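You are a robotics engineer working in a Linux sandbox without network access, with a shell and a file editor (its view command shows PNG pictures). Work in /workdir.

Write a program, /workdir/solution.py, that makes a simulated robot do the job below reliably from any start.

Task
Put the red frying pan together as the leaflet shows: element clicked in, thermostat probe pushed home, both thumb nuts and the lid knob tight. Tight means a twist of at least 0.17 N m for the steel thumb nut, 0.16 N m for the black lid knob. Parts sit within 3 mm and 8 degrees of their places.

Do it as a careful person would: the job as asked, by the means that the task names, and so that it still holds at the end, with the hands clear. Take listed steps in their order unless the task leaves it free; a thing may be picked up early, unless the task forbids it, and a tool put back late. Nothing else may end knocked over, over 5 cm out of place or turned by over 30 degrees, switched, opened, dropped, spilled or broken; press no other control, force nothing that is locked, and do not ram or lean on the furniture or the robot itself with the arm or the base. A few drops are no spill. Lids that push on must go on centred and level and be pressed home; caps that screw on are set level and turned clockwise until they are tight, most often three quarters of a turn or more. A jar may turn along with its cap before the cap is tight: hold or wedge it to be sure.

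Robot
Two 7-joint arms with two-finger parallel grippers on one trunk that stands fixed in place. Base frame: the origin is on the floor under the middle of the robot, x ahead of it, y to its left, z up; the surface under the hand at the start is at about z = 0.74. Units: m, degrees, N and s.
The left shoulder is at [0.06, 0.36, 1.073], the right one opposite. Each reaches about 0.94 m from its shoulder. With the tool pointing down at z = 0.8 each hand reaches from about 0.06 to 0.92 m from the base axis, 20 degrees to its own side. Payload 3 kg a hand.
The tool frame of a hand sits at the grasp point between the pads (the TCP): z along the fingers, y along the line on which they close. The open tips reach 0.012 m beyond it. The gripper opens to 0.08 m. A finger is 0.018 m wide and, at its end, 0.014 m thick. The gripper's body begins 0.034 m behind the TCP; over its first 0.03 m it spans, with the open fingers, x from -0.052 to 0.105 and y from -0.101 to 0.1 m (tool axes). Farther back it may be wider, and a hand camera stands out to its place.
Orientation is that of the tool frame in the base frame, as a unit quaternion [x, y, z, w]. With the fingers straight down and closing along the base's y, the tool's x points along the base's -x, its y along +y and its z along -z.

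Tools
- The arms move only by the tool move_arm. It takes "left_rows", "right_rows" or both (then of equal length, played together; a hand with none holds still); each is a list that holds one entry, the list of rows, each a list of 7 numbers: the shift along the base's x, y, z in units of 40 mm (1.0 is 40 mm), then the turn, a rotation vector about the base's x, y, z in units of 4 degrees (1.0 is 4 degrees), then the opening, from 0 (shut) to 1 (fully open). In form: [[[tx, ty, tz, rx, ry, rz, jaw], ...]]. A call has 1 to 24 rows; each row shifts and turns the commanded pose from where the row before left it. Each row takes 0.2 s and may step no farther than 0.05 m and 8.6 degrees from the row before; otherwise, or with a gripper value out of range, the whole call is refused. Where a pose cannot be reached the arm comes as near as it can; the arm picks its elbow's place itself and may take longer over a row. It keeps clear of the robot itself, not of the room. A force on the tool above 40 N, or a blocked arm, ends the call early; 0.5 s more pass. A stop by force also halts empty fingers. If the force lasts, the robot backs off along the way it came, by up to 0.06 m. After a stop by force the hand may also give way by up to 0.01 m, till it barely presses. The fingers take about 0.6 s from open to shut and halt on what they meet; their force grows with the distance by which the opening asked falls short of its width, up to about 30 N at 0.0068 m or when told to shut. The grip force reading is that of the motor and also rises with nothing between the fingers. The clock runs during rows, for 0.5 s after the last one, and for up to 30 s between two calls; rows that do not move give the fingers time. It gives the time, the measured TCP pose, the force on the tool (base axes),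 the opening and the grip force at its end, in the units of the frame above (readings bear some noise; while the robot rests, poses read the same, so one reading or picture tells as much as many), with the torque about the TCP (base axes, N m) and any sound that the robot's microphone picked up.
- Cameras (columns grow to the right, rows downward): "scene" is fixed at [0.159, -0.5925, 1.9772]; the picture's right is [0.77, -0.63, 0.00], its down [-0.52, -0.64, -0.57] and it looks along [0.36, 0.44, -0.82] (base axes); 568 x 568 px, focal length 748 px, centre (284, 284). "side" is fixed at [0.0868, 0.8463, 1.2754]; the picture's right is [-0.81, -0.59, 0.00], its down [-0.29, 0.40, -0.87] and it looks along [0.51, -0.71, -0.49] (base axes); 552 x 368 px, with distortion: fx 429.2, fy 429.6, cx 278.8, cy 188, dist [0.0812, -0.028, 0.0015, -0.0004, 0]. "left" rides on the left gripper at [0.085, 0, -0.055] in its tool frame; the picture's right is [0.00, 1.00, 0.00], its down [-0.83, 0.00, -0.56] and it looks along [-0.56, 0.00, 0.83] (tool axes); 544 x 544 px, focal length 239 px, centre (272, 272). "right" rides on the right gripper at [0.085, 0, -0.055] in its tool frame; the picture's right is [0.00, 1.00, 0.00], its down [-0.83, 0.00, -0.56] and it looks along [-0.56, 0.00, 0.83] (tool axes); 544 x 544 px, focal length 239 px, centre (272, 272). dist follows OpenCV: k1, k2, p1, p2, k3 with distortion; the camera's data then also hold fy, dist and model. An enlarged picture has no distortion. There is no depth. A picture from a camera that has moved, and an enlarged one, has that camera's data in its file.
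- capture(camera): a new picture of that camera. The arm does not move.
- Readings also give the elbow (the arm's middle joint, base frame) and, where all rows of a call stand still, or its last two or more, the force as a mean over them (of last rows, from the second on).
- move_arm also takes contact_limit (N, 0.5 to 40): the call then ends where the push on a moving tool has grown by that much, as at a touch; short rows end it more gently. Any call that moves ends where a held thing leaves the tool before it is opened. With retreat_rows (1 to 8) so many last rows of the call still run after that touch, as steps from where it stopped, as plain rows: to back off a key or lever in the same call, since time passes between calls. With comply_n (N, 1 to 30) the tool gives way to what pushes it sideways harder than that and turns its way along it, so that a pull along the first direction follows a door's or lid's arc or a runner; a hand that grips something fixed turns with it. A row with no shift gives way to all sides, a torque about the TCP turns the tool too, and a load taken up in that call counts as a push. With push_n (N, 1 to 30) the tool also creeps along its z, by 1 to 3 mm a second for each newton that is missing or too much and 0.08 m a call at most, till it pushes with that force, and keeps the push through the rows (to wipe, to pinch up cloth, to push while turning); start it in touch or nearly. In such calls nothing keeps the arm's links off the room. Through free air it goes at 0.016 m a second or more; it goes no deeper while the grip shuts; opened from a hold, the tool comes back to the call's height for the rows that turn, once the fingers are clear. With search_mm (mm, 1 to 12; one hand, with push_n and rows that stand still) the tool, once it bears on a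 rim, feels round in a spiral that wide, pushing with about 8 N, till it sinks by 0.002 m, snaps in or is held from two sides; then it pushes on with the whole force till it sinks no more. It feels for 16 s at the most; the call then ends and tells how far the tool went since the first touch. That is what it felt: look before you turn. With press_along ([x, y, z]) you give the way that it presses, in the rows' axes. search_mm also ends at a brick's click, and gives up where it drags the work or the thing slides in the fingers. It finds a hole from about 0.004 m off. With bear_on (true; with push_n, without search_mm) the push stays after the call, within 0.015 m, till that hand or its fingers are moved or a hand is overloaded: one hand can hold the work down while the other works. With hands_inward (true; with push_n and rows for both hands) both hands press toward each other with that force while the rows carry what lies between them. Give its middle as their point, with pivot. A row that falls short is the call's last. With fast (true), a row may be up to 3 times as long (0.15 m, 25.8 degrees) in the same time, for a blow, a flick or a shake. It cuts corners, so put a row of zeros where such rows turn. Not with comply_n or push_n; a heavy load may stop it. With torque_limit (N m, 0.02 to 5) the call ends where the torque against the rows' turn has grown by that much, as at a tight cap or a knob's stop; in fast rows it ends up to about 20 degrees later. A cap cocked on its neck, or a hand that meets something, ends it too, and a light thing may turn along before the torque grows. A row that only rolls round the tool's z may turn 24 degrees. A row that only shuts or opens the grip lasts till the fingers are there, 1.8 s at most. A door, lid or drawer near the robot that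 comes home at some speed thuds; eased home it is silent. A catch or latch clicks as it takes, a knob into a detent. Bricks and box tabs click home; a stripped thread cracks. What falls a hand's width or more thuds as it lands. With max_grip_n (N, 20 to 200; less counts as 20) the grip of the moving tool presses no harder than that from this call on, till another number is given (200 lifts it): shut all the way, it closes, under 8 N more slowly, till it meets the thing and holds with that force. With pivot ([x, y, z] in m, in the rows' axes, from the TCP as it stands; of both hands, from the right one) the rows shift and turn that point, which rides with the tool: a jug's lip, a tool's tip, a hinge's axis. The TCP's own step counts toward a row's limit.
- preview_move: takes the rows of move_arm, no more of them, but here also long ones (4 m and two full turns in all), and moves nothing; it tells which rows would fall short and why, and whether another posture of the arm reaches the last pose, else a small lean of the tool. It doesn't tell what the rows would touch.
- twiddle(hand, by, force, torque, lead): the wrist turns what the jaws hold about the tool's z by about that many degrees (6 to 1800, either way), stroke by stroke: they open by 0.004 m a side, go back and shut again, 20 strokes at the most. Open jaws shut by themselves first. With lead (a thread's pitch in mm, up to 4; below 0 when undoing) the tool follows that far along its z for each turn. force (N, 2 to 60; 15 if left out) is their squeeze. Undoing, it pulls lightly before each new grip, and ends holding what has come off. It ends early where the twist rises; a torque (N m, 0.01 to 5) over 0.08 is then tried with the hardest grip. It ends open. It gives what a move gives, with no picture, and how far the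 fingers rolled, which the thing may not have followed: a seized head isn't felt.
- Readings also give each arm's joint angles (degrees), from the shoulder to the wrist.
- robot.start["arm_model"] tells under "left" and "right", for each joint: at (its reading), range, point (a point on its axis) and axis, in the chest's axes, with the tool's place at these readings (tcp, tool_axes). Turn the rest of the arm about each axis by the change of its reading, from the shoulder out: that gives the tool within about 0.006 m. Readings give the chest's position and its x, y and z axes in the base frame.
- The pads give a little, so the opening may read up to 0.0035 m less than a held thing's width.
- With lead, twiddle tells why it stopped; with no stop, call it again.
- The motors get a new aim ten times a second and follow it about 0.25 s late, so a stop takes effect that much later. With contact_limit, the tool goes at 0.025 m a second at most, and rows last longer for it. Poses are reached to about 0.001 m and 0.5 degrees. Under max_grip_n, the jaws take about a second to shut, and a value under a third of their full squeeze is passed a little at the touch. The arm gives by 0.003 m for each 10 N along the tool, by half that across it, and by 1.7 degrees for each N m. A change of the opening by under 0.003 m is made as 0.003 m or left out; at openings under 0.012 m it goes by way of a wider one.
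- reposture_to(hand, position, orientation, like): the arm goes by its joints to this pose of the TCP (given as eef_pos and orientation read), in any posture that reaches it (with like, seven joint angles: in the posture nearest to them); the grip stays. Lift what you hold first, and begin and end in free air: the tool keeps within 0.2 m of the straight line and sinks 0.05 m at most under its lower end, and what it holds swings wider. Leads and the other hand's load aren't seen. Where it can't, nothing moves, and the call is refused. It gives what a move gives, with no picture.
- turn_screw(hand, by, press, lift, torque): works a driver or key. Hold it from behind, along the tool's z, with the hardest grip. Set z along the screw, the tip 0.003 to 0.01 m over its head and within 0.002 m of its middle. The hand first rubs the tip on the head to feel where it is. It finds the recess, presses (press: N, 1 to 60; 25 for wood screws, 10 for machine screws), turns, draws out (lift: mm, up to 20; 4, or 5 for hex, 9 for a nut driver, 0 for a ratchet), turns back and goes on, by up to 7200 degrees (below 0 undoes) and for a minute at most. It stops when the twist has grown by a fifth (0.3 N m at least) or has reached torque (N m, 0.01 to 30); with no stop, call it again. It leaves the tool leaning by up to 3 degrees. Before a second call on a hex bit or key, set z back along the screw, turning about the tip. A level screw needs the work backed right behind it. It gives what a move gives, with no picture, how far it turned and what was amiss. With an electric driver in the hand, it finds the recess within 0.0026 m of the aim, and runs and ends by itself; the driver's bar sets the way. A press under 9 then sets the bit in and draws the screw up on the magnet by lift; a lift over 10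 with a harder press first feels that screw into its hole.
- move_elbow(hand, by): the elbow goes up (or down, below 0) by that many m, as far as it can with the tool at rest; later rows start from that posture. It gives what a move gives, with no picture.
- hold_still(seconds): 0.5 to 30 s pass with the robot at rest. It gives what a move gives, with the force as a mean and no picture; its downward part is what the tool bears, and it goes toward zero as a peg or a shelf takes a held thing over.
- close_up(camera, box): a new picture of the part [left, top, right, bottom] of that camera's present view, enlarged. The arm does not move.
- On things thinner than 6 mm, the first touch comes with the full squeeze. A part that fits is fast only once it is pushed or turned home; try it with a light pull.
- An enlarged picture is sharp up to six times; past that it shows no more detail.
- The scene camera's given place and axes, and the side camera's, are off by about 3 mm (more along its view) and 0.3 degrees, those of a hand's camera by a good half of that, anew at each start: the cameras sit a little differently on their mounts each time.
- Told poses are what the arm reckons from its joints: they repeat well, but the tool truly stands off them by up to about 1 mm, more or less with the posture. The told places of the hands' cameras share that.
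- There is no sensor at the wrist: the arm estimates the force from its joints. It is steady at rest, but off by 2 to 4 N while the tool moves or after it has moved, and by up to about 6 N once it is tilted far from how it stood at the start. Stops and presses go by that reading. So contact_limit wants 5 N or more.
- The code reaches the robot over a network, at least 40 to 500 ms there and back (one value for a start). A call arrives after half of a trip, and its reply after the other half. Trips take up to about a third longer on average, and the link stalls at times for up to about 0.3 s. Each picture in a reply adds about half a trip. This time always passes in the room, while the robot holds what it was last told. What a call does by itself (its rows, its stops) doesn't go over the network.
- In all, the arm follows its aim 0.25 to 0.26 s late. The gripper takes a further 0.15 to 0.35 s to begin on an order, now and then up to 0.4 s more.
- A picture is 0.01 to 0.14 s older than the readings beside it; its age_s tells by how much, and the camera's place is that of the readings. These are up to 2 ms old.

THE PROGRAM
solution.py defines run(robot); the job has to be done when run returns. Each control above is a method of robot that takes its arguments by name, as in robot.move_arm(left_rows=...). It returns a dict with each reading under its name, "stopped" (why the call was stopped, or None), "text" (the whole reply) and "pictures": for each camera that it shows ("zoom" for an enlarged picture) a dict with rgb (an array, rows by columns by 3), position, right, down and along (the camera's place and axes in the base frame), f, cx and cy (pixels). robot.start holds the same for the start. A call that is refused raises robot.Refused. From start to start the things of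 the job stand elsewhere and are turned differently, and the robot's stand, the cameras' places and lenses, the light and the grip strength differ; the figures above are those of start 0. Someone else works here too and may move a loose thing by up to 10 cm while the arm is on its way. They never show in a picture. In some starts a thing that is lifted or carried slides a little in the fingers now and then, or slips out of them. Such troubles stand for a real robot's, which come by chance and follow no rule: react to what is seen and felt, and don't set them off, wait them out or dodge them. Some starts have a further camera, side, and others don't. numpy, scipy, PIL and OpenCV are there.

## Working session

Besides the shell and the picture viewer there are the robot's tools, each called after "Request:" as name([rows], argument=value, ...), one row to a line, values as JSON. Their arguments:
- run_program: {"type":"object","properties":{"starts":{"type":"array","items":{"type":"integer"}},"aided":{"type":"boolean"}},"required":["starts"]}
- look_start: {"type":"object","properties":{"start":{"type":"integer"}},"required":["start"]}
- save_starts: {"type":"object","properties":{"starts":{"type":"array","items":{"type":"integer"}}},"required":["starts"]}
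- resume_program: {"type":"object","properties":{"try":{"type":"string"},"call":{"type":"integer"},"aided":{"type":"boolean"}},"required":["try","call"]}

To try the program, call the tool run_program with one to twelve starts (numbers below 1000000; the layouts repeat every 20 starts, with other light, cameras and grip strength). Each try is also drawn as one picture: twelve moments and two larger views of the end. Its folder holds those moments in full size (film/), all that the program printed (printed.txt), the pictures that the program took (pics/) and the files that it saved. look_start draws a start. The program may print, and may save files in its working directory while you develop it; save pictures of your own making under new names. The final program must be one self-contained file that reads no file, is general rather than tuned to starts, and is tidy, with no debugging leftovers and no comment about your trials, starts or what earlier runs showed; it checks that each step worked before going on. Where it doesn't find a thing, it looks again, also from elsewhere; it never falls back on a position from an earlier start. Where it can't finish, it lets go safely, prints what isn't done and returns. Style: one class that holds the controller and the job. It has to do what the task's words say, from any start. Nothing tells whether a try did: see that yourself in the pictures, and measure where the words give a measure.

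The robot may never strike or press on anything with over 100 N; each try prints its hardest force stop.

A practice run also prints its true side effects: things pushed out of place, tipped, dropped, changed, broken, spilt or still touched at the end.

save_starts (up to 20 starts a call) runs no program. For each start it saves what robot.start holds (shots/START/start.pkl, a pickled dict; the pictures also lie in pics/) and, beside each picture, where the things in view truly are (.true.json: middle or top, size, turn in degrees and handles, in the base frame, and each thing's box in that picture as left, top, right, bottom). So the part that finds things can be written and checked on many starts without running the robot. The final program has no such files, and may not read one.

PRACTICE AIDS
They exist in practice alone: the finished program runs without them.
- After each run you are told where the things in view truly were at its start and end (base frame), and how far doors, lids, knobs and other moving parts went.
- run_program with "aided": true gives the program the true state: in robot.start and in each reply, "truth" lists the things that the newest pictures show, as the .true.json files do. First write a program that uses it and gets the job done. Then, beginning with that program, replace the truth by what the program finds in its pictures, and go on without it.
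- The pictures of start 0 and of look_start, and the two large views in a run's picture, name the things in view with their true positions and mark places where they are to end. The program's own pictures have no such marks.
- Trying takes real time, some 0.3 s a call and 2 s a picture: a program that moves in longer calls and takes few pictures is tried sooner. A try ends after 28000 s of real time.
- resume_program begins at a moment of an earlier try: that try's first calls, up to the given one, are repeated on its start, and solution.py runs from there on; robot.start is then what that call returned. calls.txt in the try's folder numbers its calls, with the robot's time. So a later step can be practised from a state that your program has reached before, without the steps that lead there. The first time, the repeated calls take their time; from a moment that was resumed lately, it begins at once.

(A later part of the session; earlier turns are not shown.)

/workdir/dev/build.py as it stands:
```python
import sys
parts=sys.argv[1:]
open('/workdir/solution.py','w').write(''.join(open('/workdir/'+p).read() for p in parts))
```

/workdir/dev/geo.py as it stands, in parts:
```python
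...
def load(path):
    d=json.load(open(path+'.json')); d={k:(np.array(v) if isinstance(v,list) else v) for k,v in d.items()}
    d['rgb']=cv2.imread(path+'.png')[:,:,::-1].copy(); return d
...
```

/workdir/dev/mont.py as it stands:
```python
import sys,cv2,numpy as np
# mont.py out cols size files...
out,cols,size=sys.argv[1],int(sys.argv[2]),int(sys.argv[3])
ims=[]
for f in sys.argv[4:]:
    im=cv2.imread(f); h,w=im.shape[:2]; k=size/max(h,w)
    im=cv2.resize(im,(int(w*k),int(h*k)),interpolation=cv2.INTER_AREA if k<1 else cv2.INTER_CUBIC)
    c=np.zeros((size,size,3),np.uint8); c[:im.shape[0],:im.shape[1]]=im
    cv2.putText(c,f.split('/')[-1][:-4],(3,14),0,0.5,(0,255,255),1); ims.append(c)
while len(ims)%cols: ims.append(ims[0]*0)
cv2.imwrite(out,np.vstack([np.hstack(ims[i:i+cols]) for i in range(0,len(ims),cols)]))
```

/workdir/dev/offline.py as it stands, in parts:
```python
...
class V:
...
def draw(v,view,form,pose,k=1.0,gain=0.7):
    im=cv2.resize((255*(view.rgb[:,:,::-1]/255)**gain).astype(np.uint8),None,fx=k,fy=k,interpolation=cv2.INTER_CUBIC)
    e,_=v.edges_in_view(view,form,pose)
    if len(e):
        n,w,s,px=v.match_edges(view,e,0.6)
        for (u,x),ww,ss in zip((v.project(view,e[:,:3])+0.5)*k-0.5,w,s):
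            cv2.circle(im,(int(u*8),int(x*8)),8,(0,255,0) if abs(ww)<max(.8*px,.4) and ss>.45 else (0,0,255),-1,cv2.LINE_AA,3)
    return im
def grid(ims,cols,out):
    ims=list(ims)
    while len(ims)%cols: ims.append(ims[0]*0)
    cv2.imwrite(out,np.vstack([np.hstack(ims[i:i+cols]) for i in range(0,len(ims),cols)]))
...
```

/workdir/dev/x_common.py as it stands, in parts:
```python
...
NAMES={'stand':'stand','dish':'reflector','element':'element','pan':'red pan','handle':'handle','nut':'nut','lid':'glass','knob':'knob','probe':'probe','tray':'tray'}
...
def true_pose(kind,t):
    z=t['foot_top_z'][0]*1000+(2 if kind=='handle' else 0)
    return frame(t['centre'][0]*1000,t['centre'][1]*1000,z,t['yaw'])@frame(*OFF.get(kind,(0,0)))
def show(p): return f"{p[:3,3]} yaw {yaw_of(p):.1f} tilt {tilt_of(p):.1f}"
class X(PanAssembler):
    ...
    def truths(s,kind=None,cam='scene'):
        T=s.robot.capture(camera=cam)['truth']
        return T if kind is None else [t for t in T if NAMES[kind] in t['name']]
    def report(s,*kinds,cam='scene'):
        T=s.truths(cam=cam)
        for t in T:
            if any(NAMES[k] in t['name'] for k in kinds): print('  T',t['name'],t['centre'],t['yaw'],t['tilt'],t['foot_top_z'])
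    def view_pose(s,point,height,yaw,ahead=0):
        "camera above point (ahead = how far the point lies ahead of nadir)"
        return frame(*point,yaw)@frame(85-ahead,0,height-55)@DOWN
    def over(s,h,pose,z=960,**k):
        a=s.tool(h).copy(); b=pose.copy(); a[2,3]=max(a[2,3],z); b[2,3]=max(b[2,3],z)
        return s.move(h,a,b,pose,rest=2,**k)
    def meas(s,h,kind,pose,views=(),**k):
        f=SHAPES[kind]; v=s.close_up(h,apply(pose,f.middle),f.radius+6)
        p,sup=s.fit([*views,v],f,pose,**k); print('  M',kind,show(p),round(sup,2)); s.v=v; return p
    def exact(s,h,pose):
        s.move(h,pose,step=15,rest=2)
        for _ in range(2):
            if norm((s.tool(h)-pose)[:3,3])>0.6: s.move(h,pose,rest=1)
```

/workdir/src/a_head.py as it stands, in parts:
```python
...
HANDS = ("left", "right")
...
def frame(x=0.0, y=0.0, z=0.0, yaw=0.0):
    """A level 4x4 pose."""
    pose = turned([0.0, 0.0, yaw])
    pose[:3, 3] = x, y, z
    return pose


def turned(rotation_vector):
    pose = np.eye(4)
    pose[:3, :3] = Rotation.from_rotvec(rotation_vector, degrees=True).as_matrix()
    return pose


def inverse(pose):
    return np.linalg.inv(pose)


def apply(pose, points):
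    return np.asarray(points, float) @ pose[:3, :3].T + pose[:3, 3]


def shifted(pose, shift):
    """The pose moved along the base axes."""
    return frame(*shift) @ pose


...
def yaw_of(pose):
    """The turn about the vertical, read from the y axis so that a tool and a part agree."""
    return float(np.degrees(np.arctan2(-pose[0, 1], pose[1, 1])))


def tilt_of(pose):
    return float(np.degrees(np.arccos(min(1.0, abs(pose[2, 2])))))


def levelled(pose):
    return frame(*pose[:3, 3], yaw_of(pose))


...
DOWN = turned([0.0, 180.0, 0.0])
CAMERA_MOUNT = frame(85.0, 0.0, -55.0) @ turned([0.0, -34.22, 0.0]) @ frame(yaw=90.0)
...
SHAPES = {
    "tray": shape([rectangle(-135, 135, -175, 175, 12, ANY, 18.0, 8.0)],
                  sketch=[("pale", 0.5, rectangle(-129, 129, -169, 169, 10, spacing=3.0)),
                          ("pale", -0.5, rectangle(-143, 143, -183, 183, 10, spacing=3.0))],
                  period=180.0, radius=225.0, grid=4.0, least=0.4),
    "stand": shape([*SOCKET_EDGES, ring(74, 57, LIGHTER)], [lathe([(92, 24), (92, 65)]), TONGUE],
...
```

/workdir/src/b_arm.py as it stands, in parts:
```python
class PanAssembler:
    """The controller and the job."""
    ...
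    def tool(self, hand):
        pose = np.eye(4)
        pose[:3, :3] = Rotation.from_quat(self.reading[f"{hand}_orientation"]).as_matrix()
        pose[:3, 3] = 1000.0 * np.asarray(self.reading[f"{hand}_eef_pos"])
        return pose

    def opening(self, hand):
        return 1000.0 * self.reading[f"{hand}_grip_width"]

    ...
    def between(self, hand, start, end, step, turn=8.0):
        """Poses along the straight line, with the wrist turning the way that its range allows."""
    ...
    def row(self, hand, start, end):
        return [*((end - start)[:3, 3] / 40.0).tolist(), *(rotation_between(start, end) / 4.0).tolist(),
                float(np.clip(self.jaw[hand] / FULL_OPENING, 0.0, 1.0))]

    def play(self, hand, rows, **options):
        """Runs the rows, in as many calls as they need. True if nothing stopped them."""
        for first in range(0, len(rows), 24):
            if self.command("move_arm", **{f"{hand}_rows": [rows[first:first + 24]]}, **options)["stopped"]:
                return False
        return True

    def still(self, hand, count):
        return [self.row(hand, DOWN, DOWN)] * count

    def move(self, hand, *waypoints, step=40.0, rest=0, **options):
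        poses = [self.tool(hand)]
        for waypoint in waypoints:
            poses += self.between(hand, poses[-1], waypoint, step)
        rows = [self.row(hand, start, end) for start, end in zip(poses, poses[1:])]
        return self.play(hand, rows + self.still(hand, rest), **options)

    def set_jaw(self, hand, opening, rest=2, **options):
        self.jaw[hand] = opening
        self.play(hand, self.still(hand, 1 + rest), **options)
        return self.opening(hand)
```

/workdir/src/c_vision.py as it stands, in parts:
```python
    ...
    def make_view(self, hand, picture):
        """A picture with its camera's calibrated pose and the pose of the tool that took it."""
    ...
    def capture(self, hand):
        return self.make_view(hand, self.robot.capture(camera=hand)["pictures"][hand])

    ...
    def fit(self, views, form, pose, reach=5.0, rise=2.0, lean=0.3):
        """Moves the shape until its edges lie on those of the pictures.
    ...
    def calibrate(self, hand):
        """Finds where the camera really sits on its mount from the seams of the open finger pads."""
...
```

```bash
cd /workdir; cat > dev/x1.py <<'E'
def run(robot):
    s=X(robot); h='left'
    print('cal',s.calibrate('left'),s.calibrate('right'),[(inverse(CAMERA_MOUNT)@s.mount[k])[:3,3] for k in HANDS])
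    s.move('right',frame(300,-520,1120)@DOWN)
    T=s.truths(cam='left')+s.truths()
    g=lambda k:true_pose(k,[t for t in T if NAMES[k] in t['name']][0])
    st=g('stand'); print('stand',show(st))
    s.over(h,s.view_pose(apply(st,[0,0,43]),190,0,20))
    st=s.meas(h,'stand',st); so=s.meas(h,'socket',st,reach=3); v1=s.v
    s.move(h,s.view_pose(apply(st,[0,0,43]),190,0,100),rest=2)
    so=s.meas(h,'socket',so,[v1],reach=3)
    d=g('dish'); print('dish',show(d))
    G=frame(0,64.8,19)@turned([-15,0,0])@DOWN
    d=frame(*d[:3,3],0)
    s.over(h,shifted(d@G,[0,0,90]))
    d=s.meas(h,'dish',d); 
    s.set_jaw(h,14)
    s.exact(h,shifted(d@G,[0,0,20])); s.move(h,d@G,step=5,rest=1,contact_limit=8)
    s.set_jaw(h,0,max_grip_n=200)
    print('held',show(s.tool(h)),s.opening(h))
    held=inverse(s.tool(h))@d
    s.move(h,shifted(s.tool(h),[0,0,40]),step=10,rest=2)
    p=s.meas(h,'dish',s.tool(h)@held,reach=12,rise=10,lean=10); p,sup=s.fit([s.v],SHAPES['dish'],p,rise=10,lean=10); print(show(p),sup)
    held=inverse(s.tool(h))@p; print(held.round(2))
    tgt=frame(*so[:3,3],0)
    place=lambda z,t: tgt@frame(0,0,z)@turned([t,0,0])@inverse(held)
    s.over(h,place(70,9),z=900)
    p=s.meas(h,'dish',s.tool(h)@held,reach=4,rise=5,lean=5); held=inverse(s.tool(h))@p; print(held.round(2))
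    pickle.dump((held,so,s.mount),open('st.pkl','wb'))
    s.exact(h,place(55,9)); s.capture(h)
    s.move(h,place(36,9),step=3,contact_limit=6,rest=1); print(show(inverse(tgt)@s.tool(h)@held))
    s.capture(h)
    s.set_jaw(h,12)
    s.move(h,shifted(s.tool(h),[0,0,80]),step=20,rest=2); s.capture(h); s.report('dish','stand',cam=h)
E
python3 dev/build.py src/a_head.py src/b_arm.py src/c_vision.py dev/x_common.py dev/x1.py
```

```text
(no output)
```

Request:
run_program(starts=[9], aided=true)

```text
start 9: the program ran to its end; ended at 44 s after 31 calls; force stops 0; side effects: none; picture: runs/009_start9/film.png
truly, at the start (base frame, m): frying pan stand middle [0.524, 0.077, 0.783], turned -91.0 degrees; reflector dish middle [0.419, 0.42, 0.752], turned -95.0 degrees; red pan middle [0.588, 0.351, 0.772], turned -95.0 degrees; side handle middle [0.477, -0.18, 0.755], turned -91.0 degrees; side handle middle [0.399, -0.178, 0.755], turned -91.0 degrees; round glass lid middle [0.594, -0.306, 0.77], turned -91.0 degrees; grey thermostat probe middle [0.392, -0.289, 0.761], turned 105.0 degrees; heating element middle [0.416, 0.287, 0.755], turned -95.0 degrees; steel thumb nut middle [0.741, -0.203, 0.747], turned 167.0 degrees; steel thumb nut middle [0.575, -0.086, 0.747], turned 45.0 degrees; black lid knob middle [0.366, -0.372, 0.759], turned 96.0 degrees; frying pan leaflet middle [0.845, 0.157, 0.873], turned -80.0 degrees; white enamel tray middle [0.512, 0.357, 0.746], turned -95.0 degrees; cream enamel tray middle [0.52, -0.266, 0.746], turned -91.0 degrees
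truly, at the end (base frame, m): frying pan stand middle [0.524, 0.077, 0.783], turned -91.0 degrees; reflector dish middle [0.563, 0.076, 0.778], turned -93.0 degrees; red pan middle [0.589, 0.35, 0.772], turned -94.0 degrees; side handle middle [0.477, -0.18, 0.755], turned -91.0 degrees; side handle middle [0.399, -0.178, 0.755], turned -91.0 degrees; round glass lid middle [0.594, -0.306, 0.77], turned -91.0 degrees; grey thermostat probe middle [0.392, -0.289, 0.761], turned 105.0 degrees; heating element middle [0.418, 0.284, 0.755], turned -94.0 degrees; steel thumb nut middle [0.741, -0.203, 0.747], turned 167.0 degrees; steel thumb nut middle [0.575, -0.086, 0.747], turned 45.0 degrees; black lid knob middle [0.366, -0.372, 0.759], turned 96.0 degrees; white enamel tray middle [0.513, 0.355, 0.746], turned -94.0 degrees; frying pan leaflet middle [0.845, 0.157, 0.873], turned -80.0 degrees; cream enamel tray middle [0.52, -0.266, 0.746], turned -91.0 degrees
cal True True [array([ 0. ,  0.5, -0.5]), array([-0.1, -1.3,  2.2])]
stand [561.5  76.3 740. ] yaw -91.0 tilt 0.0
  M stand [562.6  75.9 741.1] yaw -90.4 tilt 0.0 0.99
  M socket [562.6  75.9 741.5] yaw -90.4 tilt 0.0 1.0
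  M socket [562.8  75.9 740.4] yaw -90.4 tilt 0.2 1.0
dish [419. 420. 744.] yaw -95.0 tilt 0.0
  M dish [418.6 420.4 744.3] yaw 0.0 tilt 0.1 0.97
  > move_arm {'contact_limit': 8} [419.7 485.4 768.2] yaw -0.1 tilt 15.1 F [-2.8  2.1  3. ] T [-0.12, -0.22, 0.09] w 14.1 g 0.1 STOP:stopped in row 5 (left hand): the force on the tool changed by as much as was asked; the commanded pose now lies on the row's line, as far along as the tool got {'stopped in row 5 (left hand)': "the force on the tool changed by as much as was asked; the commanded pose now lies on the row's line, as far along as the tool got"}
  > move_arm {'max_grip_n': 200} [419.9 485.4 768.2] yaw -0.0 tilt 15.5 F [-1.2  1.5  3.7] T [-0.37, -0.05, 0.15] w 3.2 g 35.6  {}
held [419.9 485.4 768.2] yaw -0.0 tilt 15.5 3.2
  M dish [423.7 408.1 776. ] yaw -0.5 tilt 9.8 0.2
[423.9 407.6 775.5] yaw -0.5 tilt 10.1 0.20789473684210527
[[ -1.   -0.    0.1  -4.8]
 [ -0.    1.   -0.1 -66.7]
 [ -0.1  -0.1  -1.   50.9]
 [  0.    0.    0.    1. ]]
  M dish [561.5  75.1 809.9] yaw 0.0 tilt 9.2 0.2
[[ -1.   -0.    0.1  -3.3]
 [ -0.    1.   -0.1 -67.2]
 [ -0.1  -0.1  -1.   52. ]
 [  0.    0.    0.    1. ]]
  > move_arm {'contact_limit': 6} [564.  142.2 831.1] yaw 1.2 tilt 6.5 F [-0.7  1.6  3.5] T [-0.38, -0.2, 0.21] w 3.4 g 36.3  {}
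[ 0.1 -0.2 37.8] yaw -0.0 tilt 8.6
  T frying pan stand [0.524, 0.077, 0.783] -91.0 0 [0.74, 0.825]
  T reflector dish [0.563, 0.076, 0.778] -93.0 0 [0.77, 0.787]
```

```bash
cd /workdir; ls runs/009_start9/pics | grep png; cat runs/009_start9/calls.txt | cut -c1-150 | tail -22
```

```text
000_left.png
000_right.png
000_scene.png
000_side.png
001_zoom.png
002_zoom.png
003_zoom.png
004_zoom.png
006_left.png
008_scene.png
010_left.png
011_zoom.png
014_zoom.png
017_zoom.png
026_zoom.png
029_zoom.png
031_left.png
034_left.png
037_left.png
038_left.png
10 9.2 s close_up
11 11.2 s move_arm
12 11.5 s close_up
13 16.2 s move_arm
14 16.6 s close_up
15 19.1 s move_arm
16 21.4 s move_arm
17 22.6 s move_arm
18 24.6 s move_arm
19 26.5 s move_arm
20 28.5 s move_arm
21 28.9 s close_up
22 33.2 s move_arm
23 33.6 s close_up
24 35.3 s move_arm
25 35.7 s capture
26 38.3 s move_arm
27 38.8 s capture
28 40.8 s move_arm
29 43.0 s move_arm
30 43.3 s capture
31 43.9 s capture
```

View /workdir/runs/009_start9/film.png

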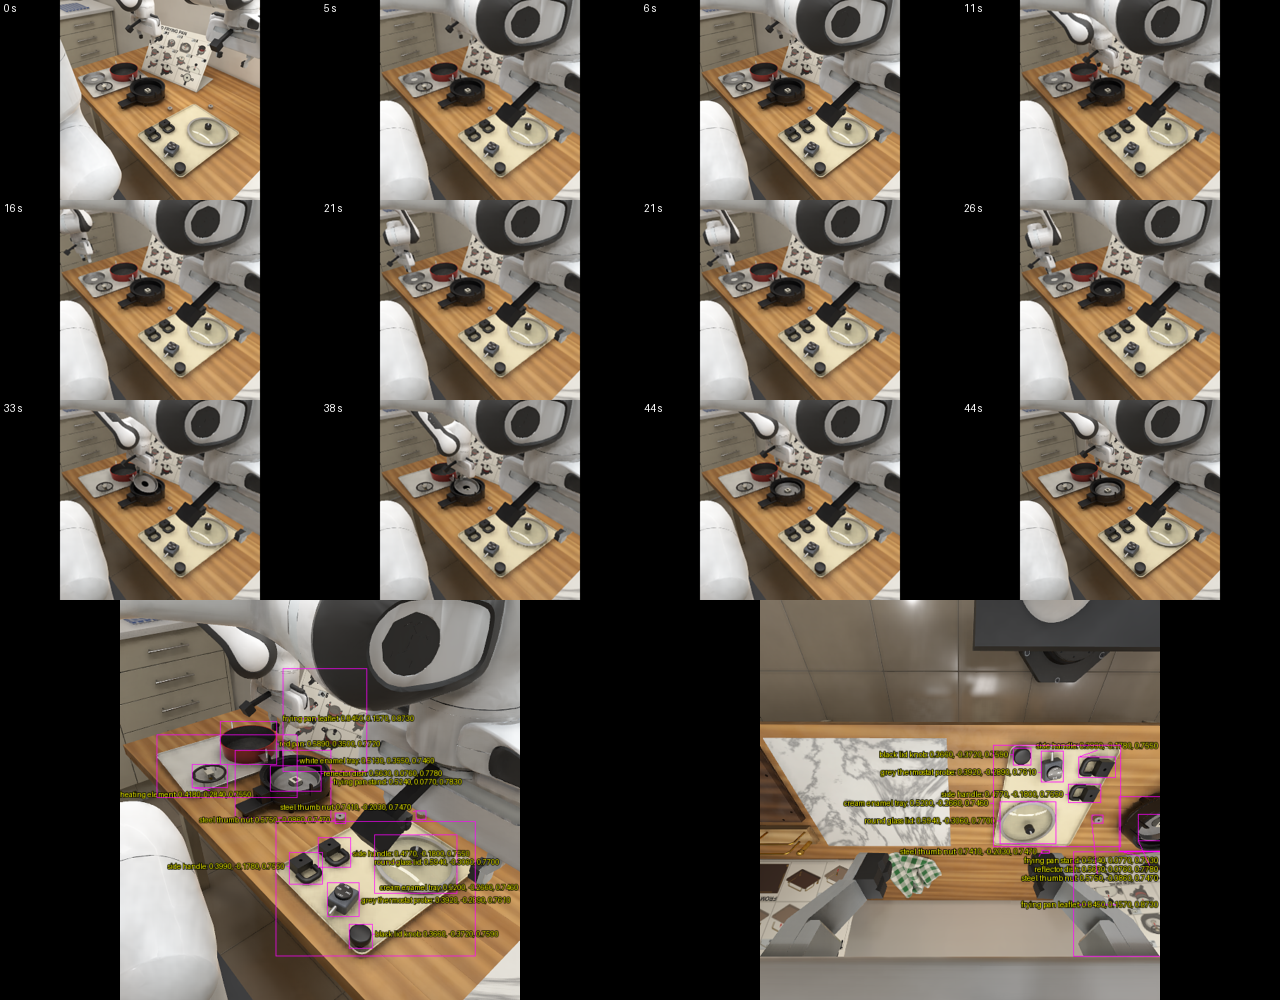

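```bash
cd /workdir; head -12 runs/009_start9/calls.txt | cut -c1-200; cd runs/009_start9/pics; python3 ../../../dev/mont.py /tmp/a.png 3 420 017_zoom.png 026_zoom.png 029_zoom.png 031_left.png 034_left.png 037_left.png; python3 - <<'E'
import sys; sys.path.insert(0,'/workdir/dev')
src=open('/workdir/src/a_head.py').read()+open('/workdir/src/b_arm.py').read()
exec(src)
import pickle
class R: start=pickle.load(open('/workdir/shots/9/start.pkl','rb'))
s=PanAssembler(R)
p=s.between('right',s.tool('right'),frame(300,-520,1120)@DOWN,40)
print(s.tool('right').round(2),len(p),p[0].round(2),p[-1].round(2), s.row('right',s.tool('right'),p[0]))
E
```

```text
1 0.2 s close_up
2 0.8 s close_up
3 1.3 s close_up
4 1.9 s close_up
5 4.7 s move_arm
6 5.1 s capture
7 5.7 s capture
8 8.3 s move_arm
9 8.7 s capture
10 9.2 s close_up
11 11.2 s move_arm
12 11.5 s close_up
[[-1.0000e+00  0.0000e+00  0.0000e+00  5.8700e+02]
 [ 0.0000e+00  1.0000e+00  0.0000e+00 -3.5070e+02]
 [ 0.0000e+00  0.0000e+00 -1.0000e+00  1.1054e+03]
 [ 0.0000e+00  0.0000e+00  0.0000e+00  1.0000e+00]] 9 [[-1.00000e+00  0.00000e+00  0.00000e+00  5.55110e+02]
 [ 0.00000e+00  1.00000e+00  0.00000e+00 -3.69510e+02]
 [-0.00000e+00  0.00000e+00 -1.00000e+00  1.10702e+03]
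 [ 0.00000e+00  0.00000e+00  0.00000e+00  1.00000e+00]] [[-1.00e+00  0.00e+00  0.00e+00  3.00e+02]
 [ 0.00e+00  1.00e+00  0.00e+00 -5.20e+02]
 [-0.00e+00  0.00e+00 -1.00e+00  1.12e+03]
 [ 0.00e+00  0.00e+00  0.00e+00  1.00e+00]] [-0.7972222222222228, -0.4702777777777783, 0.040555555555556566, 3.2564003487493435e-32, -1.9490859162596877e-16, 0.0, 1.0]
```

View /tmp/a.png

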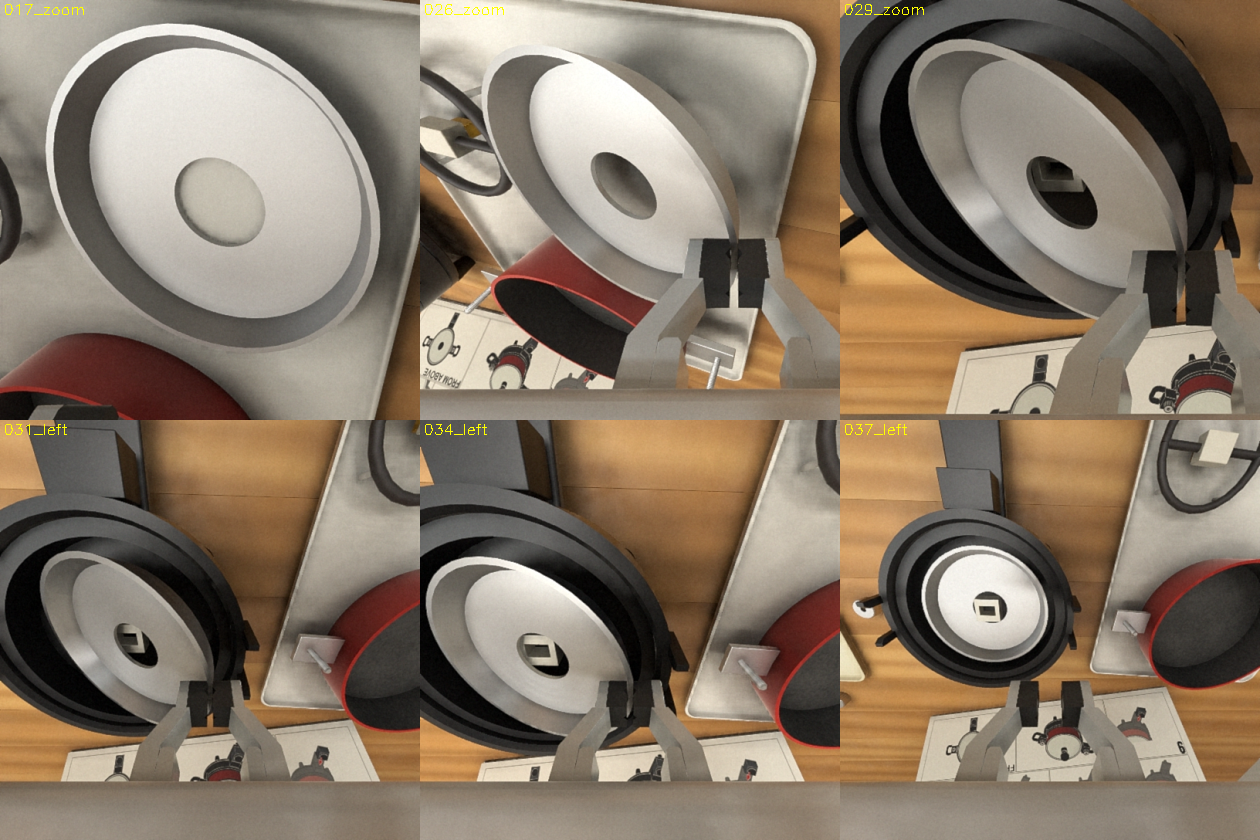

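```bash
cd /workdir/dev; cat >> offline.py <<'E'
import json
def load_pic(path):
    d=json.load(open(path+'.json')); d['rgb']=cv2.imread(path+'.png')[:,:,::-1].copy(); return d
def show(p): return f"{p[:3,3]} yaw {yaw_of(p):.1f} tilt {tilt_of(p):.1f}"
E
cat > t1.py <<'E'
from offline import *
R='/workdir/runs/009_start9/'
held,so,mount=pickle.load(open(R+'st.pkl','rb'))
v=V(); v.mount=mount; v.w=3.2; ims=[]
f=SHAPES['dish']
for n in ('026_zoom','029_zoom','034_left'):
    view=v.make_view('left',load_pic(R+'pics/'+n))
    G=frame(0,64.8,24)@turned([-15,0,0])@DOWN
    best=[]
    for t in (-16,-8,0,8,16):
        p0=view.tool@turned([t,0,0])@inverse(G)
        p,s=v.fit([view],f,p0,reach=8,rise=5,lean=8); p,s=v.fit([view],f,p,reach=3,rise=5,lean=8)
        best.append((s,t,p)); 
    s,t,p=max(best,key=lambda x:x[0]); g=inverse(p)@view.tool
    print(n,[round(b[0],2) for b in best],show(p),'| grasp',show(g))
    ims.append(draw(v,view,f,p))
grid(ims,3,'/tmp/a.png')
E
python3 t1.py
```

```text
026_zoom [np.float64(0.21), np.float64(0.81), np.float64(0.24), np.float64(0.21), np.float64(0.25)] [417.72 422.33 773.43] yaw -0.0 tilt 9.1 | grasp [ 1.41 67.12 23.54] yaw 0.2 tilt 24.1
029_zoom [np.float64(0.19), np.float64(0.75), np.float64(0.26), np.float64(0.3), np.float64(0.19)] [556.61  90.82 813.14] yaw -1.2 tilt 26.3 | grasp [ 1.85 67.24 23.64] yaw -0.2 tilt 24.3
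034_left [np.float64(0.2), np.float64(0.26), np.float64(0.78), np.float64(0.38), np.float64(0.33)] [560.64  84.7  791.47] yaw 0.4 tilt 15.0 | grasp [ 1.86 65.21 24.04] yaw 0.1 tilt 14.1
```

View /tmp/a.png

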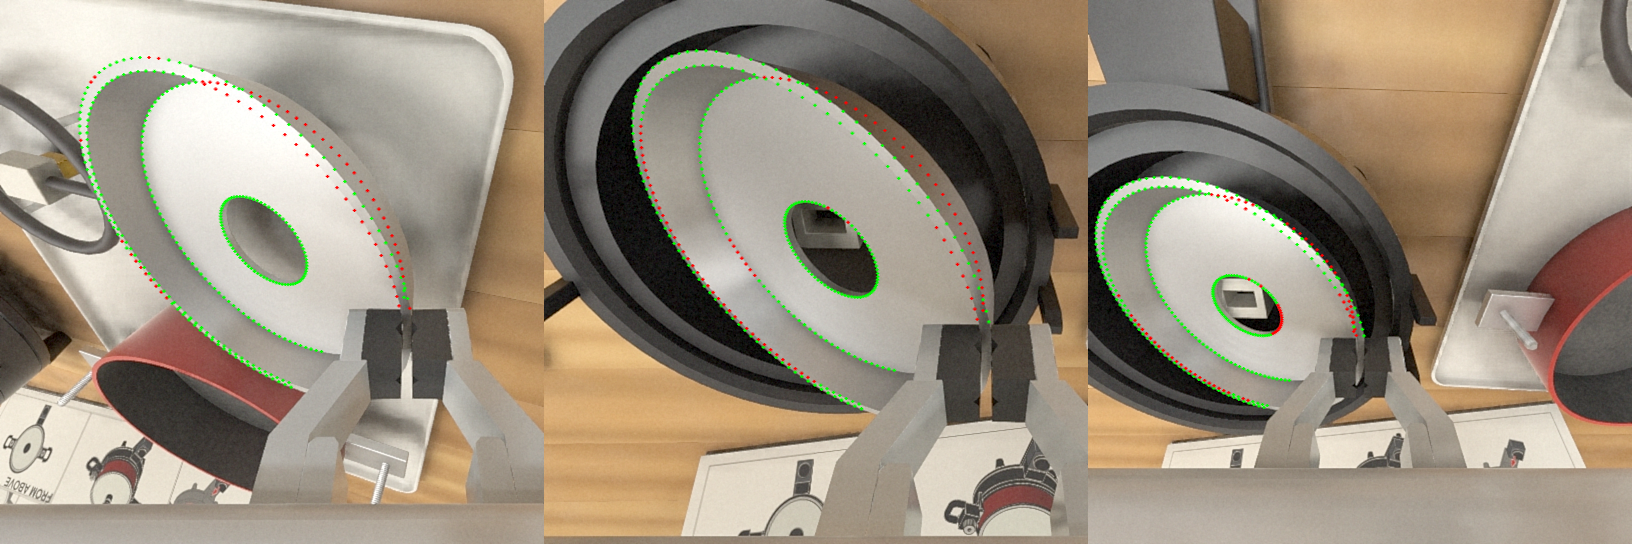

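```bash
cd /workdir; cat >> dev/x_common.py <<'E'
    def begin(s):
        for h in HANDS:
            if s.opening(h)<79: s.set_jaw(h,80,rest=4)
            s.calibrate(h)
    def g(s,k,cam='scene',i=0):
        return true_pose(k,s.truths(k,cam)[i])
    def inhand(s,h,kind,held,**k):
        p=s.meas(h,kind,s.tool(h)@held,reach=4,rise=4,lean=4); held=inverse(s.tool(h))@p; print('  grasp',show(inverse(held))); return held
E
cat > dev/x2.py <<'E'
def run(robot):
    s=X(robot); h='left'; s.move(h,shifted(levelled(s.tool(h))@DOWN,[0,0,40])); s.begin()
    st=frame(562.6,75.9,740,-90.4)
    s.over(h,s.view_pose(apply(st,[0,0,43]),190,0,20))
    so=s.meas(h,'socket',st,reach=3); v1=s.v
    s.move(h,s.view_pose(apply(st,[0,0,43]),190,0,100),rest=2)
    so=s.meas(h,'socket',so,[v1],reach=3)
    e=s.g('element',h); print(show(e))
    G=frame(0,0,23)@DOWN
    s.over(h,shifted(e@G,[0,0,90]))
    e=s.meas(h,'element',e); 
    s.set_jaw(h,36)
    s.exact(h,shifted(e@G,[0,0,20])); s.move(h,e@G,step=5,rest=1,contact_limit=8)
    s.set_jaw(h,0,max_grip_n=200)
    held=inverse(s.tool(h))@e
    s.move(h,shifted(s.tool(h),[0,0,40]),step=10,rest=2)
    held=s.inhand(h,'element',held)
    place=lambda z: so@frame(0,0,z)@inverse(held)
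    s.over(h,place(70),z=900)
    held=s.inhand(h,'element',held)
    s.exact(h,place(48)); s.capture(h)
    s.move(h,place(30),step=3,contact_limit=6,rest=1); print(show(inverse(so)@s.tool(h)@held))
    s.capture(h)
    for n in (8,15,25):
        s.play(h,s.still(h,8),push_n=n); print(show(inverse(so)@s.tool(h)@held))
    print(s.reading['text'])
    s.inhand(h,'element',held)
    s.set_jaw(h,36)
    s.move(h,shifted(s.tool(h),[0,0,80]),step=20,rest=2); s.meas(h,'element',so@frame(0,0,33)); s.report('element','stand',cam=h)
E
python3 dev/build.py src/a_head.py src/b_arm.py src/c_vision.py dev/x_common.py dev/x2.py
```

```text
(no output)
```

Request:
resume_program(try="runs/009_start9", call=29, aided=true)

```text
start 9: the program ran to its end; ended at 94 s after 33 calls; force stops 1, the hardest at 79 N; side effects: none; picture: runs/010_start9/film.png
truly, at the start (base frame, m): frying pan stand middle [0.524, 0.077, 0.783], turned -91.0 degrees; reflector dish middle [0.419, 0.42, 0.752], turned -95.0 degrees; red pan middle [0.588, 0.351, 0.772], turned -95.0 degrees; side handle middle [0.477, -0.18, 0.755], turned -91.0 degrees; side handle middle [0.399, -0.178, 0.755], turned -91.0 degrees; round glass lid middle [0.594, -0.306, 0.77], turned -91.0 degrees; grey thermostat probe middle [0.392, -0.289, 0.761], turned 105.0 degrees; heating element middle [0.416, 0.287, 0.755], turned -95.0 degrees; steel thumb nut middle [0.741, -0.203, 0.747], turned 167.0 degrees; steel thumb nut middle [0.575, -0.086, 0.747], turned 45.0 degrees; black lid knob middle [0.366, -0.372, 0.759], turned 96.0 degrees; frying pan leaflet middle [0.845, 0.157, 0.873], turned -80.0 degrees; white enamel tray middle [0.512, 0.357, 0.746], turned -95.0 degrees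; cream enamel tray middle [0.52, -0.266, 0.746], turned -91.0 degrees
truly, at the end (base frame, m): frying pan stand middle [0.524, 0.077, 0.783], turned -91.0 degrees; reflector dish middle [0.563, 0.076, 0.778], turned -93.0 degrees; red pan middle [0.589, 0.35, 0.772], turned -94.0 degrees; side handle middle [0.477, -0.18, 0.755], turned -91.0 degrees; side handle middle [0.399, -0.178, 0.755], turned -91.0 degrees; round glass lid middle [0.594, -0.306, 0.77], turned -91.0 degrees; grey thermostat probe middle [0.392, -0.289, 0.761], turned 105.0 degrees; heating element middle [0.563, 0.076, 0.793], turned -89.0 degrees; steel thumb nut middle [0.741, -0.203, 0.747], turned 167.0 degrees; steel thumb nut middle [0.575, -0.086, 0.747], turned 45.0 degrees; black lid knob middle [0.366, -0.372, 0.759], turned 96.0 degrees; frying pan leaflet middle [0.845, 0.157, 0.873], turned -80.0 degrees; white enamel tray middle [0.513, 0.355, 0.746], turned -94.0 degrees; cream enamel tray middle [0.52, -0.266, 0.746], turned -91.0 degrees
0 tilt 1.9 0.49
  grasp [ 0.   0.1 20.4] yaw 0.1 tilt 1.9
  M element [563.6  75.7 811.5] yaw -90.6 tilt 2.7 0.58
  grasp [ 0.3  0.2 19.8] yaw 0.5 tilt 2.3
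  > move_arm {'contact_limit': 6} [562.6  75.2 801.6] yaw -90.2 tilt 2.5 F [-0.8  0.7  1.6] T [-0.03, -0.19, 0.11] w 19.7 g 35.8 STOP:stopped in row 5 (left hand): the force on the tool changed by as much as was asked; the commanded pose now lies on the row's line, as far along as the tool got {'stops so far': '1, the hardest at 79 N', 'stopped in row 5 (left hand)': "the force on the tool changed by as much as was asked; the commanded pose now lies on the row's line, as far along as the tool got"}
[ 0.2  0.  40.8] yaw -0.2 tilt 0.2
  > move_arm {'push_n': 8} [562.6  75.2 801.5] yaw -90.2 tilt 2.5 F [-2.5  1.8  6.1] T [0.02, -0.17, 0.14] w 19.7 g 36.0  {'stops so far': '1, the hardest at 79 N'}
[ 0.2  0.  40.7] yaw -0.2 tilt 0.2
  > move_arm {'push_n': 15} [562.6  75.  801.5] yaw -90.1 tilt 2.7 F [-3.2  2.3 14.1] T [0.05, -0.16, 0.16] w 19.7 g 36.7  {'stops so far': '1, the hardest at 79 N'}
[ 0.3  0.1 40.7] yaw -0.2 tilt 0.4
  > move_arm {'push_n': 25} [562.7  74.9 801.5] yaw -89.8 tilt 2.8 F [-6.5  4.4 23.2] T [0.17, -0.13, 0.19] w 19.7 g 36.2  {'stops so far': '1, the hardest at 79 N'}
[ 0.4  0.3 40.7] yaw 0.1 tilt 0.5
time_s: 87.2
left_eef_pos: [0.5627, 0.0749, 0.8015]
left_orientation: [0.706, 0.708, 0.017, -0.017]
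left_ft_force: [-6.5, 4.4, 23.2]
left_mean force: [-6.53, 4.39, 23.11]
left_wrist_torque: [0.17, -0.13, 0.19]
left_grip_width: 0.0197
left_finger_force: 36.2
left_joint angles: [37.0, 31.0, -6.9, 119.4, 2.5, 31.2, -60.9]
left_elbow: [0.2518, 0.228, 1.302]
right_eef_pos: [0.2996, -0.5201, 1.1199]
right_orientation: [0.0, 1.0, 0.0, 0.001]
right_ft_force: [0.2, -0.1, -1.0]
right_mean force: [0.19, -0.09, -0.99]
right_wrist_torque: [0.1, 0.06, 0.03]
right_grip_width: 0.08
right_finger_force: 0.1
right_joint angles: [-13.8, -52.7, -15.6, 153.9, -12.6, 78.0, -20.8]
right_elbow: [-0.1431, -0.3329, 1.328]
left joints allow a turn about the tool's z of: [190.0, -210.0]
chest position: [-0.0004, -0.0001, 1.073]
chest axes: [[1.0, 0.0, 0.0005], [0.0, 1.0, 0.0], [-0.0005, 0.0, 1.0]]
stops so far: 1, the hardest at 79 N
  M element [562.8  76.2 780.9] yaw -89.9 tilt 2.8 0.54
  grasp [ 0.4  0.3 20.6] yaw 0.0 tilt 1.2
  M element [562.7  75.  774. ] yaw -89.4 tilt 0.1 0.29
  T frying pan stand [0.524, 0.077, 0.783] -91.0 0 [0.74, 0.825]
  T heating element [0.563, 0.076, 0.793] -89.0 17 [0.768, 0.819]
```

```bash
cd /workdir/runs/010_start9; head -14 printed.txt | cut -c1-420; cd pics; ls | grep png | tr '\n' ' '; python3 ../../../dev/mont.py /tmp/a.png 3 420 $(ls *.png | tail -8 | head -7 | grep -v scene)
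```

```text
  M socket [562.3  75.8 741.4] yaw -90.4 tilt 0.1 1.0
  M socket [562.3  75.8 740.9] yaw -90.4 tilt 0.0 1.0
[418. 284. 744.] yaw -94.0 tilt 0.0
  M element [418.  280.6 738.6] yaw -94.0 tilt 0.3 0.66
  > move_arm {'contact_limit': 8} [418.3 280.3 761.7] yaw -93.9 tilt 0.3 F [-1.  -0.3  0.2] T [-0.02, -0.28, 0.11] w 35.5 g 0.0  {}
  > move_arm {'max_grip_n': 200} [417.9 280.2 762. ] yaw -93.9 tilt 0.2 F [-1.4  0.2  0.5] T [0.04, -0.13, 0.07] w 19.7 g 35.7 STOP:stopped in row 1 (left hand): the force on the tool passed its limit at 79 N (the readings are from after the stop); the commanded pose is now the measured one {'stops so far': '1, the hardest at 79 N', 'stopped in row 1 (left hand)': 'the force on the tool passed its limit at 79 N (the 
  M element [416.9 279.9 781.5] yaw -94.0 tilt 1.9 0.49
  grasp [ 0.   0.1 20.4] yaw 0.1 tilt 1.9
  M element [563.6  75.7 811.5] yaw -90.6 tilt 2.7 0.58
  grasp [ 0.3  0.2 19.8] yaw 0.5 tilt 2.3
  > move_arm {'contact_limit': 6} [562.6  75.2 801.6] yaw -90.2 tilt 2.5 F [-0.8  0.7  1.6] T [-0.03, -0.19, 0.11] w 19.7 g 35.8 STOP:stopped in row 5 (left hand): the force on the tool changed by as much as was asked; the commanded pose now lies on the row's line, as far along as the tool got {'stops so far': '1, the hardest at 79 N', 'stopped in row 5 (left hand)': "the force on the tool changed by as much as was a
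[ 0.2  0.  40.8] yaw -0.2 tilt 0.2
  > move_arm {'push_n': 8} [562.6  75.2 801.5] yaw -90.2 tilt 2.5 F [-2.5  1.8  6.1] T [0.02, -0.17, 0.14] w 19.7 g 36.0  {'stops so far': '1, the hardest at 79 N'}
[ 0.2  0.  40.7] yaw -0.2 tilt 0.2
041_zoom.png 042_zoom.png 043_zoom.png 044_zoom.png 047_zoom.png 049_zoom.png 050_left.png 053_zoom.png 061_zoom.png 063_zoom.png 066_left.png 068_left.png 073_zoom.png 078_zoom.png 079_left.png 
```

View /tmp/a.png

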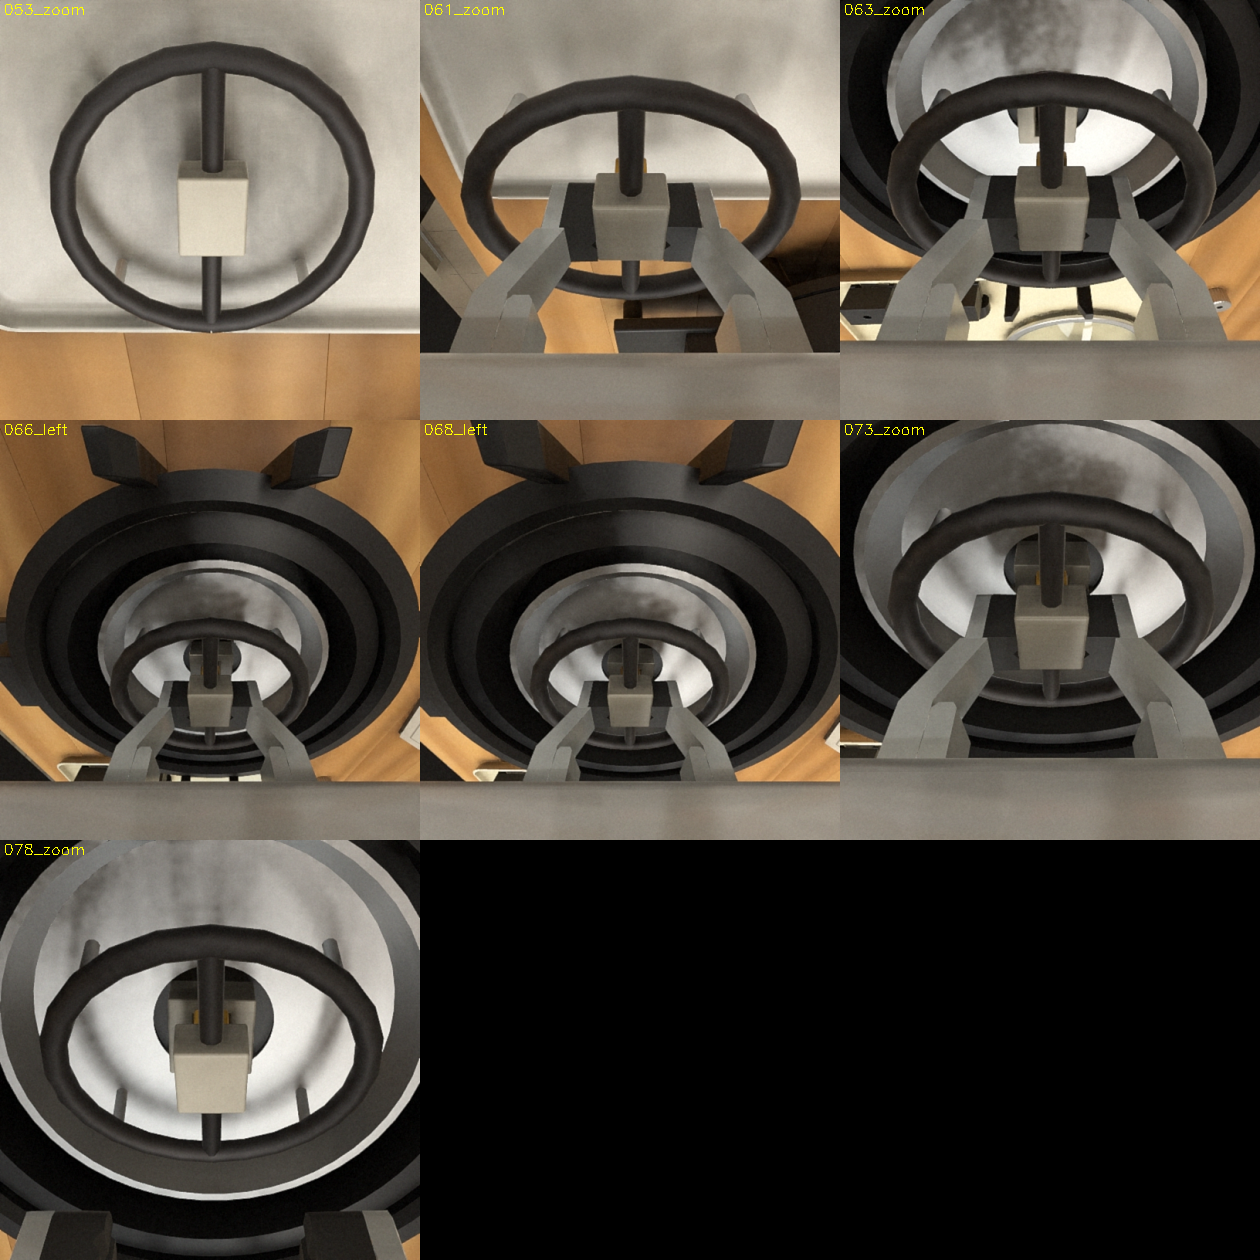

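```bash
cd /workdir; tail -22 runs/004_start9/solution.py | cut -c1-200; cat runs/004_start9/printed.txt | head -20 | cut -c1-200; ls runs/004_start9/pics/*.png | xargs -n1 basename | tr '\n' ' '; cat runs/004_start9/pics/$(ls runs/004_start9/pics | grep zoom.json | head -1)
```

```text
    b=B(robot)
    def views(h,name,half,vs,i=0,c=None):
        c=np.array(b.truth(name,i)['centre']) if c is None else np.array(c)
        for dist,yaw,pitch in vs:
            p,R=b.campose(c,dist,yaw,pitch)
            # keep target above the fingers in the picture
            p=p+R@np.array([-0.25*dist,0,0])
            b.move(h,p,R)
            print(name,p.round(3),b.pos(h),b.last[h+'_joint angles'])
            pic=robot.capture(camera=h)['pictures'][h]
            b.zoom(h,pic,c,half)
    b.move('right',[0.45,-0.4,1.1])
    views('left','stand',0.13,[(0.30,0,14),(0.27,0,55),(0.27,-70,55),(0.27,60,55)])
    views('left','element',0.065,[(0.25,0,14),(0.22,0,60),(0.22,-70,60)])
    views('left','reflector',0.08,[(0.25,0,14),(0.22,0,55)])
    views('left','red pan',0.135,[(0.3,0,14),(0.27,0,55),(0.27,60,55)])
    b.move('left',[0.45,0.4,1.1],down(0))
    views('right','handle',0.05,[(0.22,0,14),(0.2,0,55),(0.2,70,60),(0.2,-70,60)])
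    views('right','probe',0.05,[(0.22,0,14),(0.2,0,60),(0.2,70,60)])
    views('right','knob',0.03,[(0.22,0,14),(0.2,0,60)])
    views('right','nut',0.02,[(0.22,0,14),(0.2,0,60)],i=1)
    views('right','glass',0.1,[(0.25,0,14),(0.22,0,60)])
stand [0.583 0.077 0.967] [0.5823 0.0765 0.967 ] [19.2, 24.6, 7.7, 98.2, 5.8, 75.5, 24.4]
stand [0.465 0.077 0.941] [0.4652 0.0775 0.9405] [26.5, -1.5, 7.8, 147.1, -34.4, 20.3, 65.1]
stand [0.504 0.133 0.941] [0.504  0.1326 0.9413] [30.3, -0.4, -3.6, 144.6, 36.5, 24.7, -75.1]
stand [0.494 0.026 0.941] [0.4935 0.025  0.9409] [47.3, 12.5, -4.8, 122.6, -24.1, 52.3, 118.9]
element [0.475 0.287 0.895] [0.4741 0.2874 0.8948] [21.8, 6.0, -12.9, 137.7, 5.3, 56.6, 4.7]
element [0.375 0.287 0.876] [0.3769 0.2861 0.8763] [137.4, 27.1, -95.4, 167.3, 113.8, 9.6, -66.8]
element [0.402 0.325 0.876] [0.4017 0.3253 0.876 ] [117.0, 25.4, -111.7, 163.9, 79.2, 47.9, -132.6]
reflector [0.478 0.42  0.892] [0.4778 0.4193 0.8925] [74.4, 47.4, -83.0, 134.0, 43.9, 72.3, -41.0]
reflector [0.389 0.42  0.876] [0.3891 0.4202 0.8765] [111.0, 39.2, -99.9, 169.3, 100.1, 33.0, -78.8]
red pan [0.647 0.351 0.956] [0.6467 0.3515 0.9565] [53.8, 51.8, -70.6, 94.5, 41.5, 90.7, -26.3]
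red pan [0.529 0.351 0.93 ] [0.5292 0.3497 0.9289] [101.1, 36.2, -91.4, 148.8, 77.0, 31.3, -52.0]
red pan [0.558 0.3   0.93 ] [0.5589 0.3009 0.9296] [99.2, 63.1, -87.0, 136.3, 60.9, 50.9, 33.0]
handle [ 0.536 -0.18   0.868] [ 0.5357 -0.1803  0.8696] [9.8, 20.6, 9.2, 120.9, 3.8, 57.7, 16.7]
handle [ 0.459 -0.18   0.866] [ 0.4596 -0.1807  0.8656] [25.5, 4.9, -9.0, 153.2, -67.0, 5.7, 82.4]
handle [ 0.468 -0.206  0.864] [ 0.4673 -0.2053  0.863 ] [-73.0, 41.3, 71.2, 152.4, -65.0, 14.7, -16.0]
handle [ 0.468 -0.154  0.864] [ 0.4673 -0.1532  0.8657] [118.7, 62.1, -78.1, 138.4, 50.3, 50.1, 72.6]
probe [ 0.451 -0.289  0.874] [ 0.4505 -0.2881  0.8748] [87.5, 24.7, -76.5, 141.0, 31.3, 59.1, -15.1]
probe [ 0.364 -0.289  0.87 ] [ 0.3643 -0.2892  0.8695] [137.9, 23.8, -96.0, 167.2, 121.6, 6.8, -75.3]
probe [ 0.383 -0.315  0.87 ] [ 0.3825 -0.3159  0.8699] [124.4, 24.8, -115.9, 167.1, 81.2, 45.4, -133.0]
knob [ 0.425 -0.372  0.872] [ 0.4245 -0.3714  0.8722] [88.4, 43.4, -86.0, 145.1, 45.7, 67.0, -36.4]
000_left.png 000_right.png 000_scene.png 000_side.png 003_left.png 004_zoom.png 007_left.png 008_zoom.png 010_left.png 011_zoom.png 014_left.png 015_zoom.png 017_left.png 018_zoom.png 021_left.png 022_zoom.png 024_left.png 025_zoom.png 028_left.png 029_zoom.png 031_left.png 032_zoom.png 035_left.png 036_zoom.png 038_left.png 039_zoom.png 042_left.png 043_zoom.png 047_right.png 048_zoom.png 050_right.png 051_zoom.png 054_right.png 055_zoom.png 058_right.png 059_zoom.png 061_right.png 062_zoom.png 065_right.png 066_zoom.png 069_right.png 070_zoom.png 072_right.png 073_zoom.png 076_right.png 077_zoom.png 080_right.png 081_zoom.png 083_right.png 084_zoom.png 087_right.png 088_zoom.png 090_right.png 091_zoom.png {"position": [0.521, 0.0764, 1.0477], "right": [-0.0023, 1.0, 0.0002], "down": [0.9692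, 0.0021, 0.2466], "along": [0.2466, 0.0007, -0.9692], "f": 540.3, "cx": 273.1, "cy": 404.0, "age_s": 0.047}
```

```bash
cd /workdir/runs/004_start9/pics; python3 ../../../dev/mont.py /tmp/a.png 4 400 022_zoom.png 025_zoom.png 036_zoom.png 043_zoom.png 048_zoom.png 051_zoom.png 055_zoom.png 059_zoom.png 066_zoom.png 070_zoom.png 077_zoom.png 091_zoom.png
```

```text
(no output)
```

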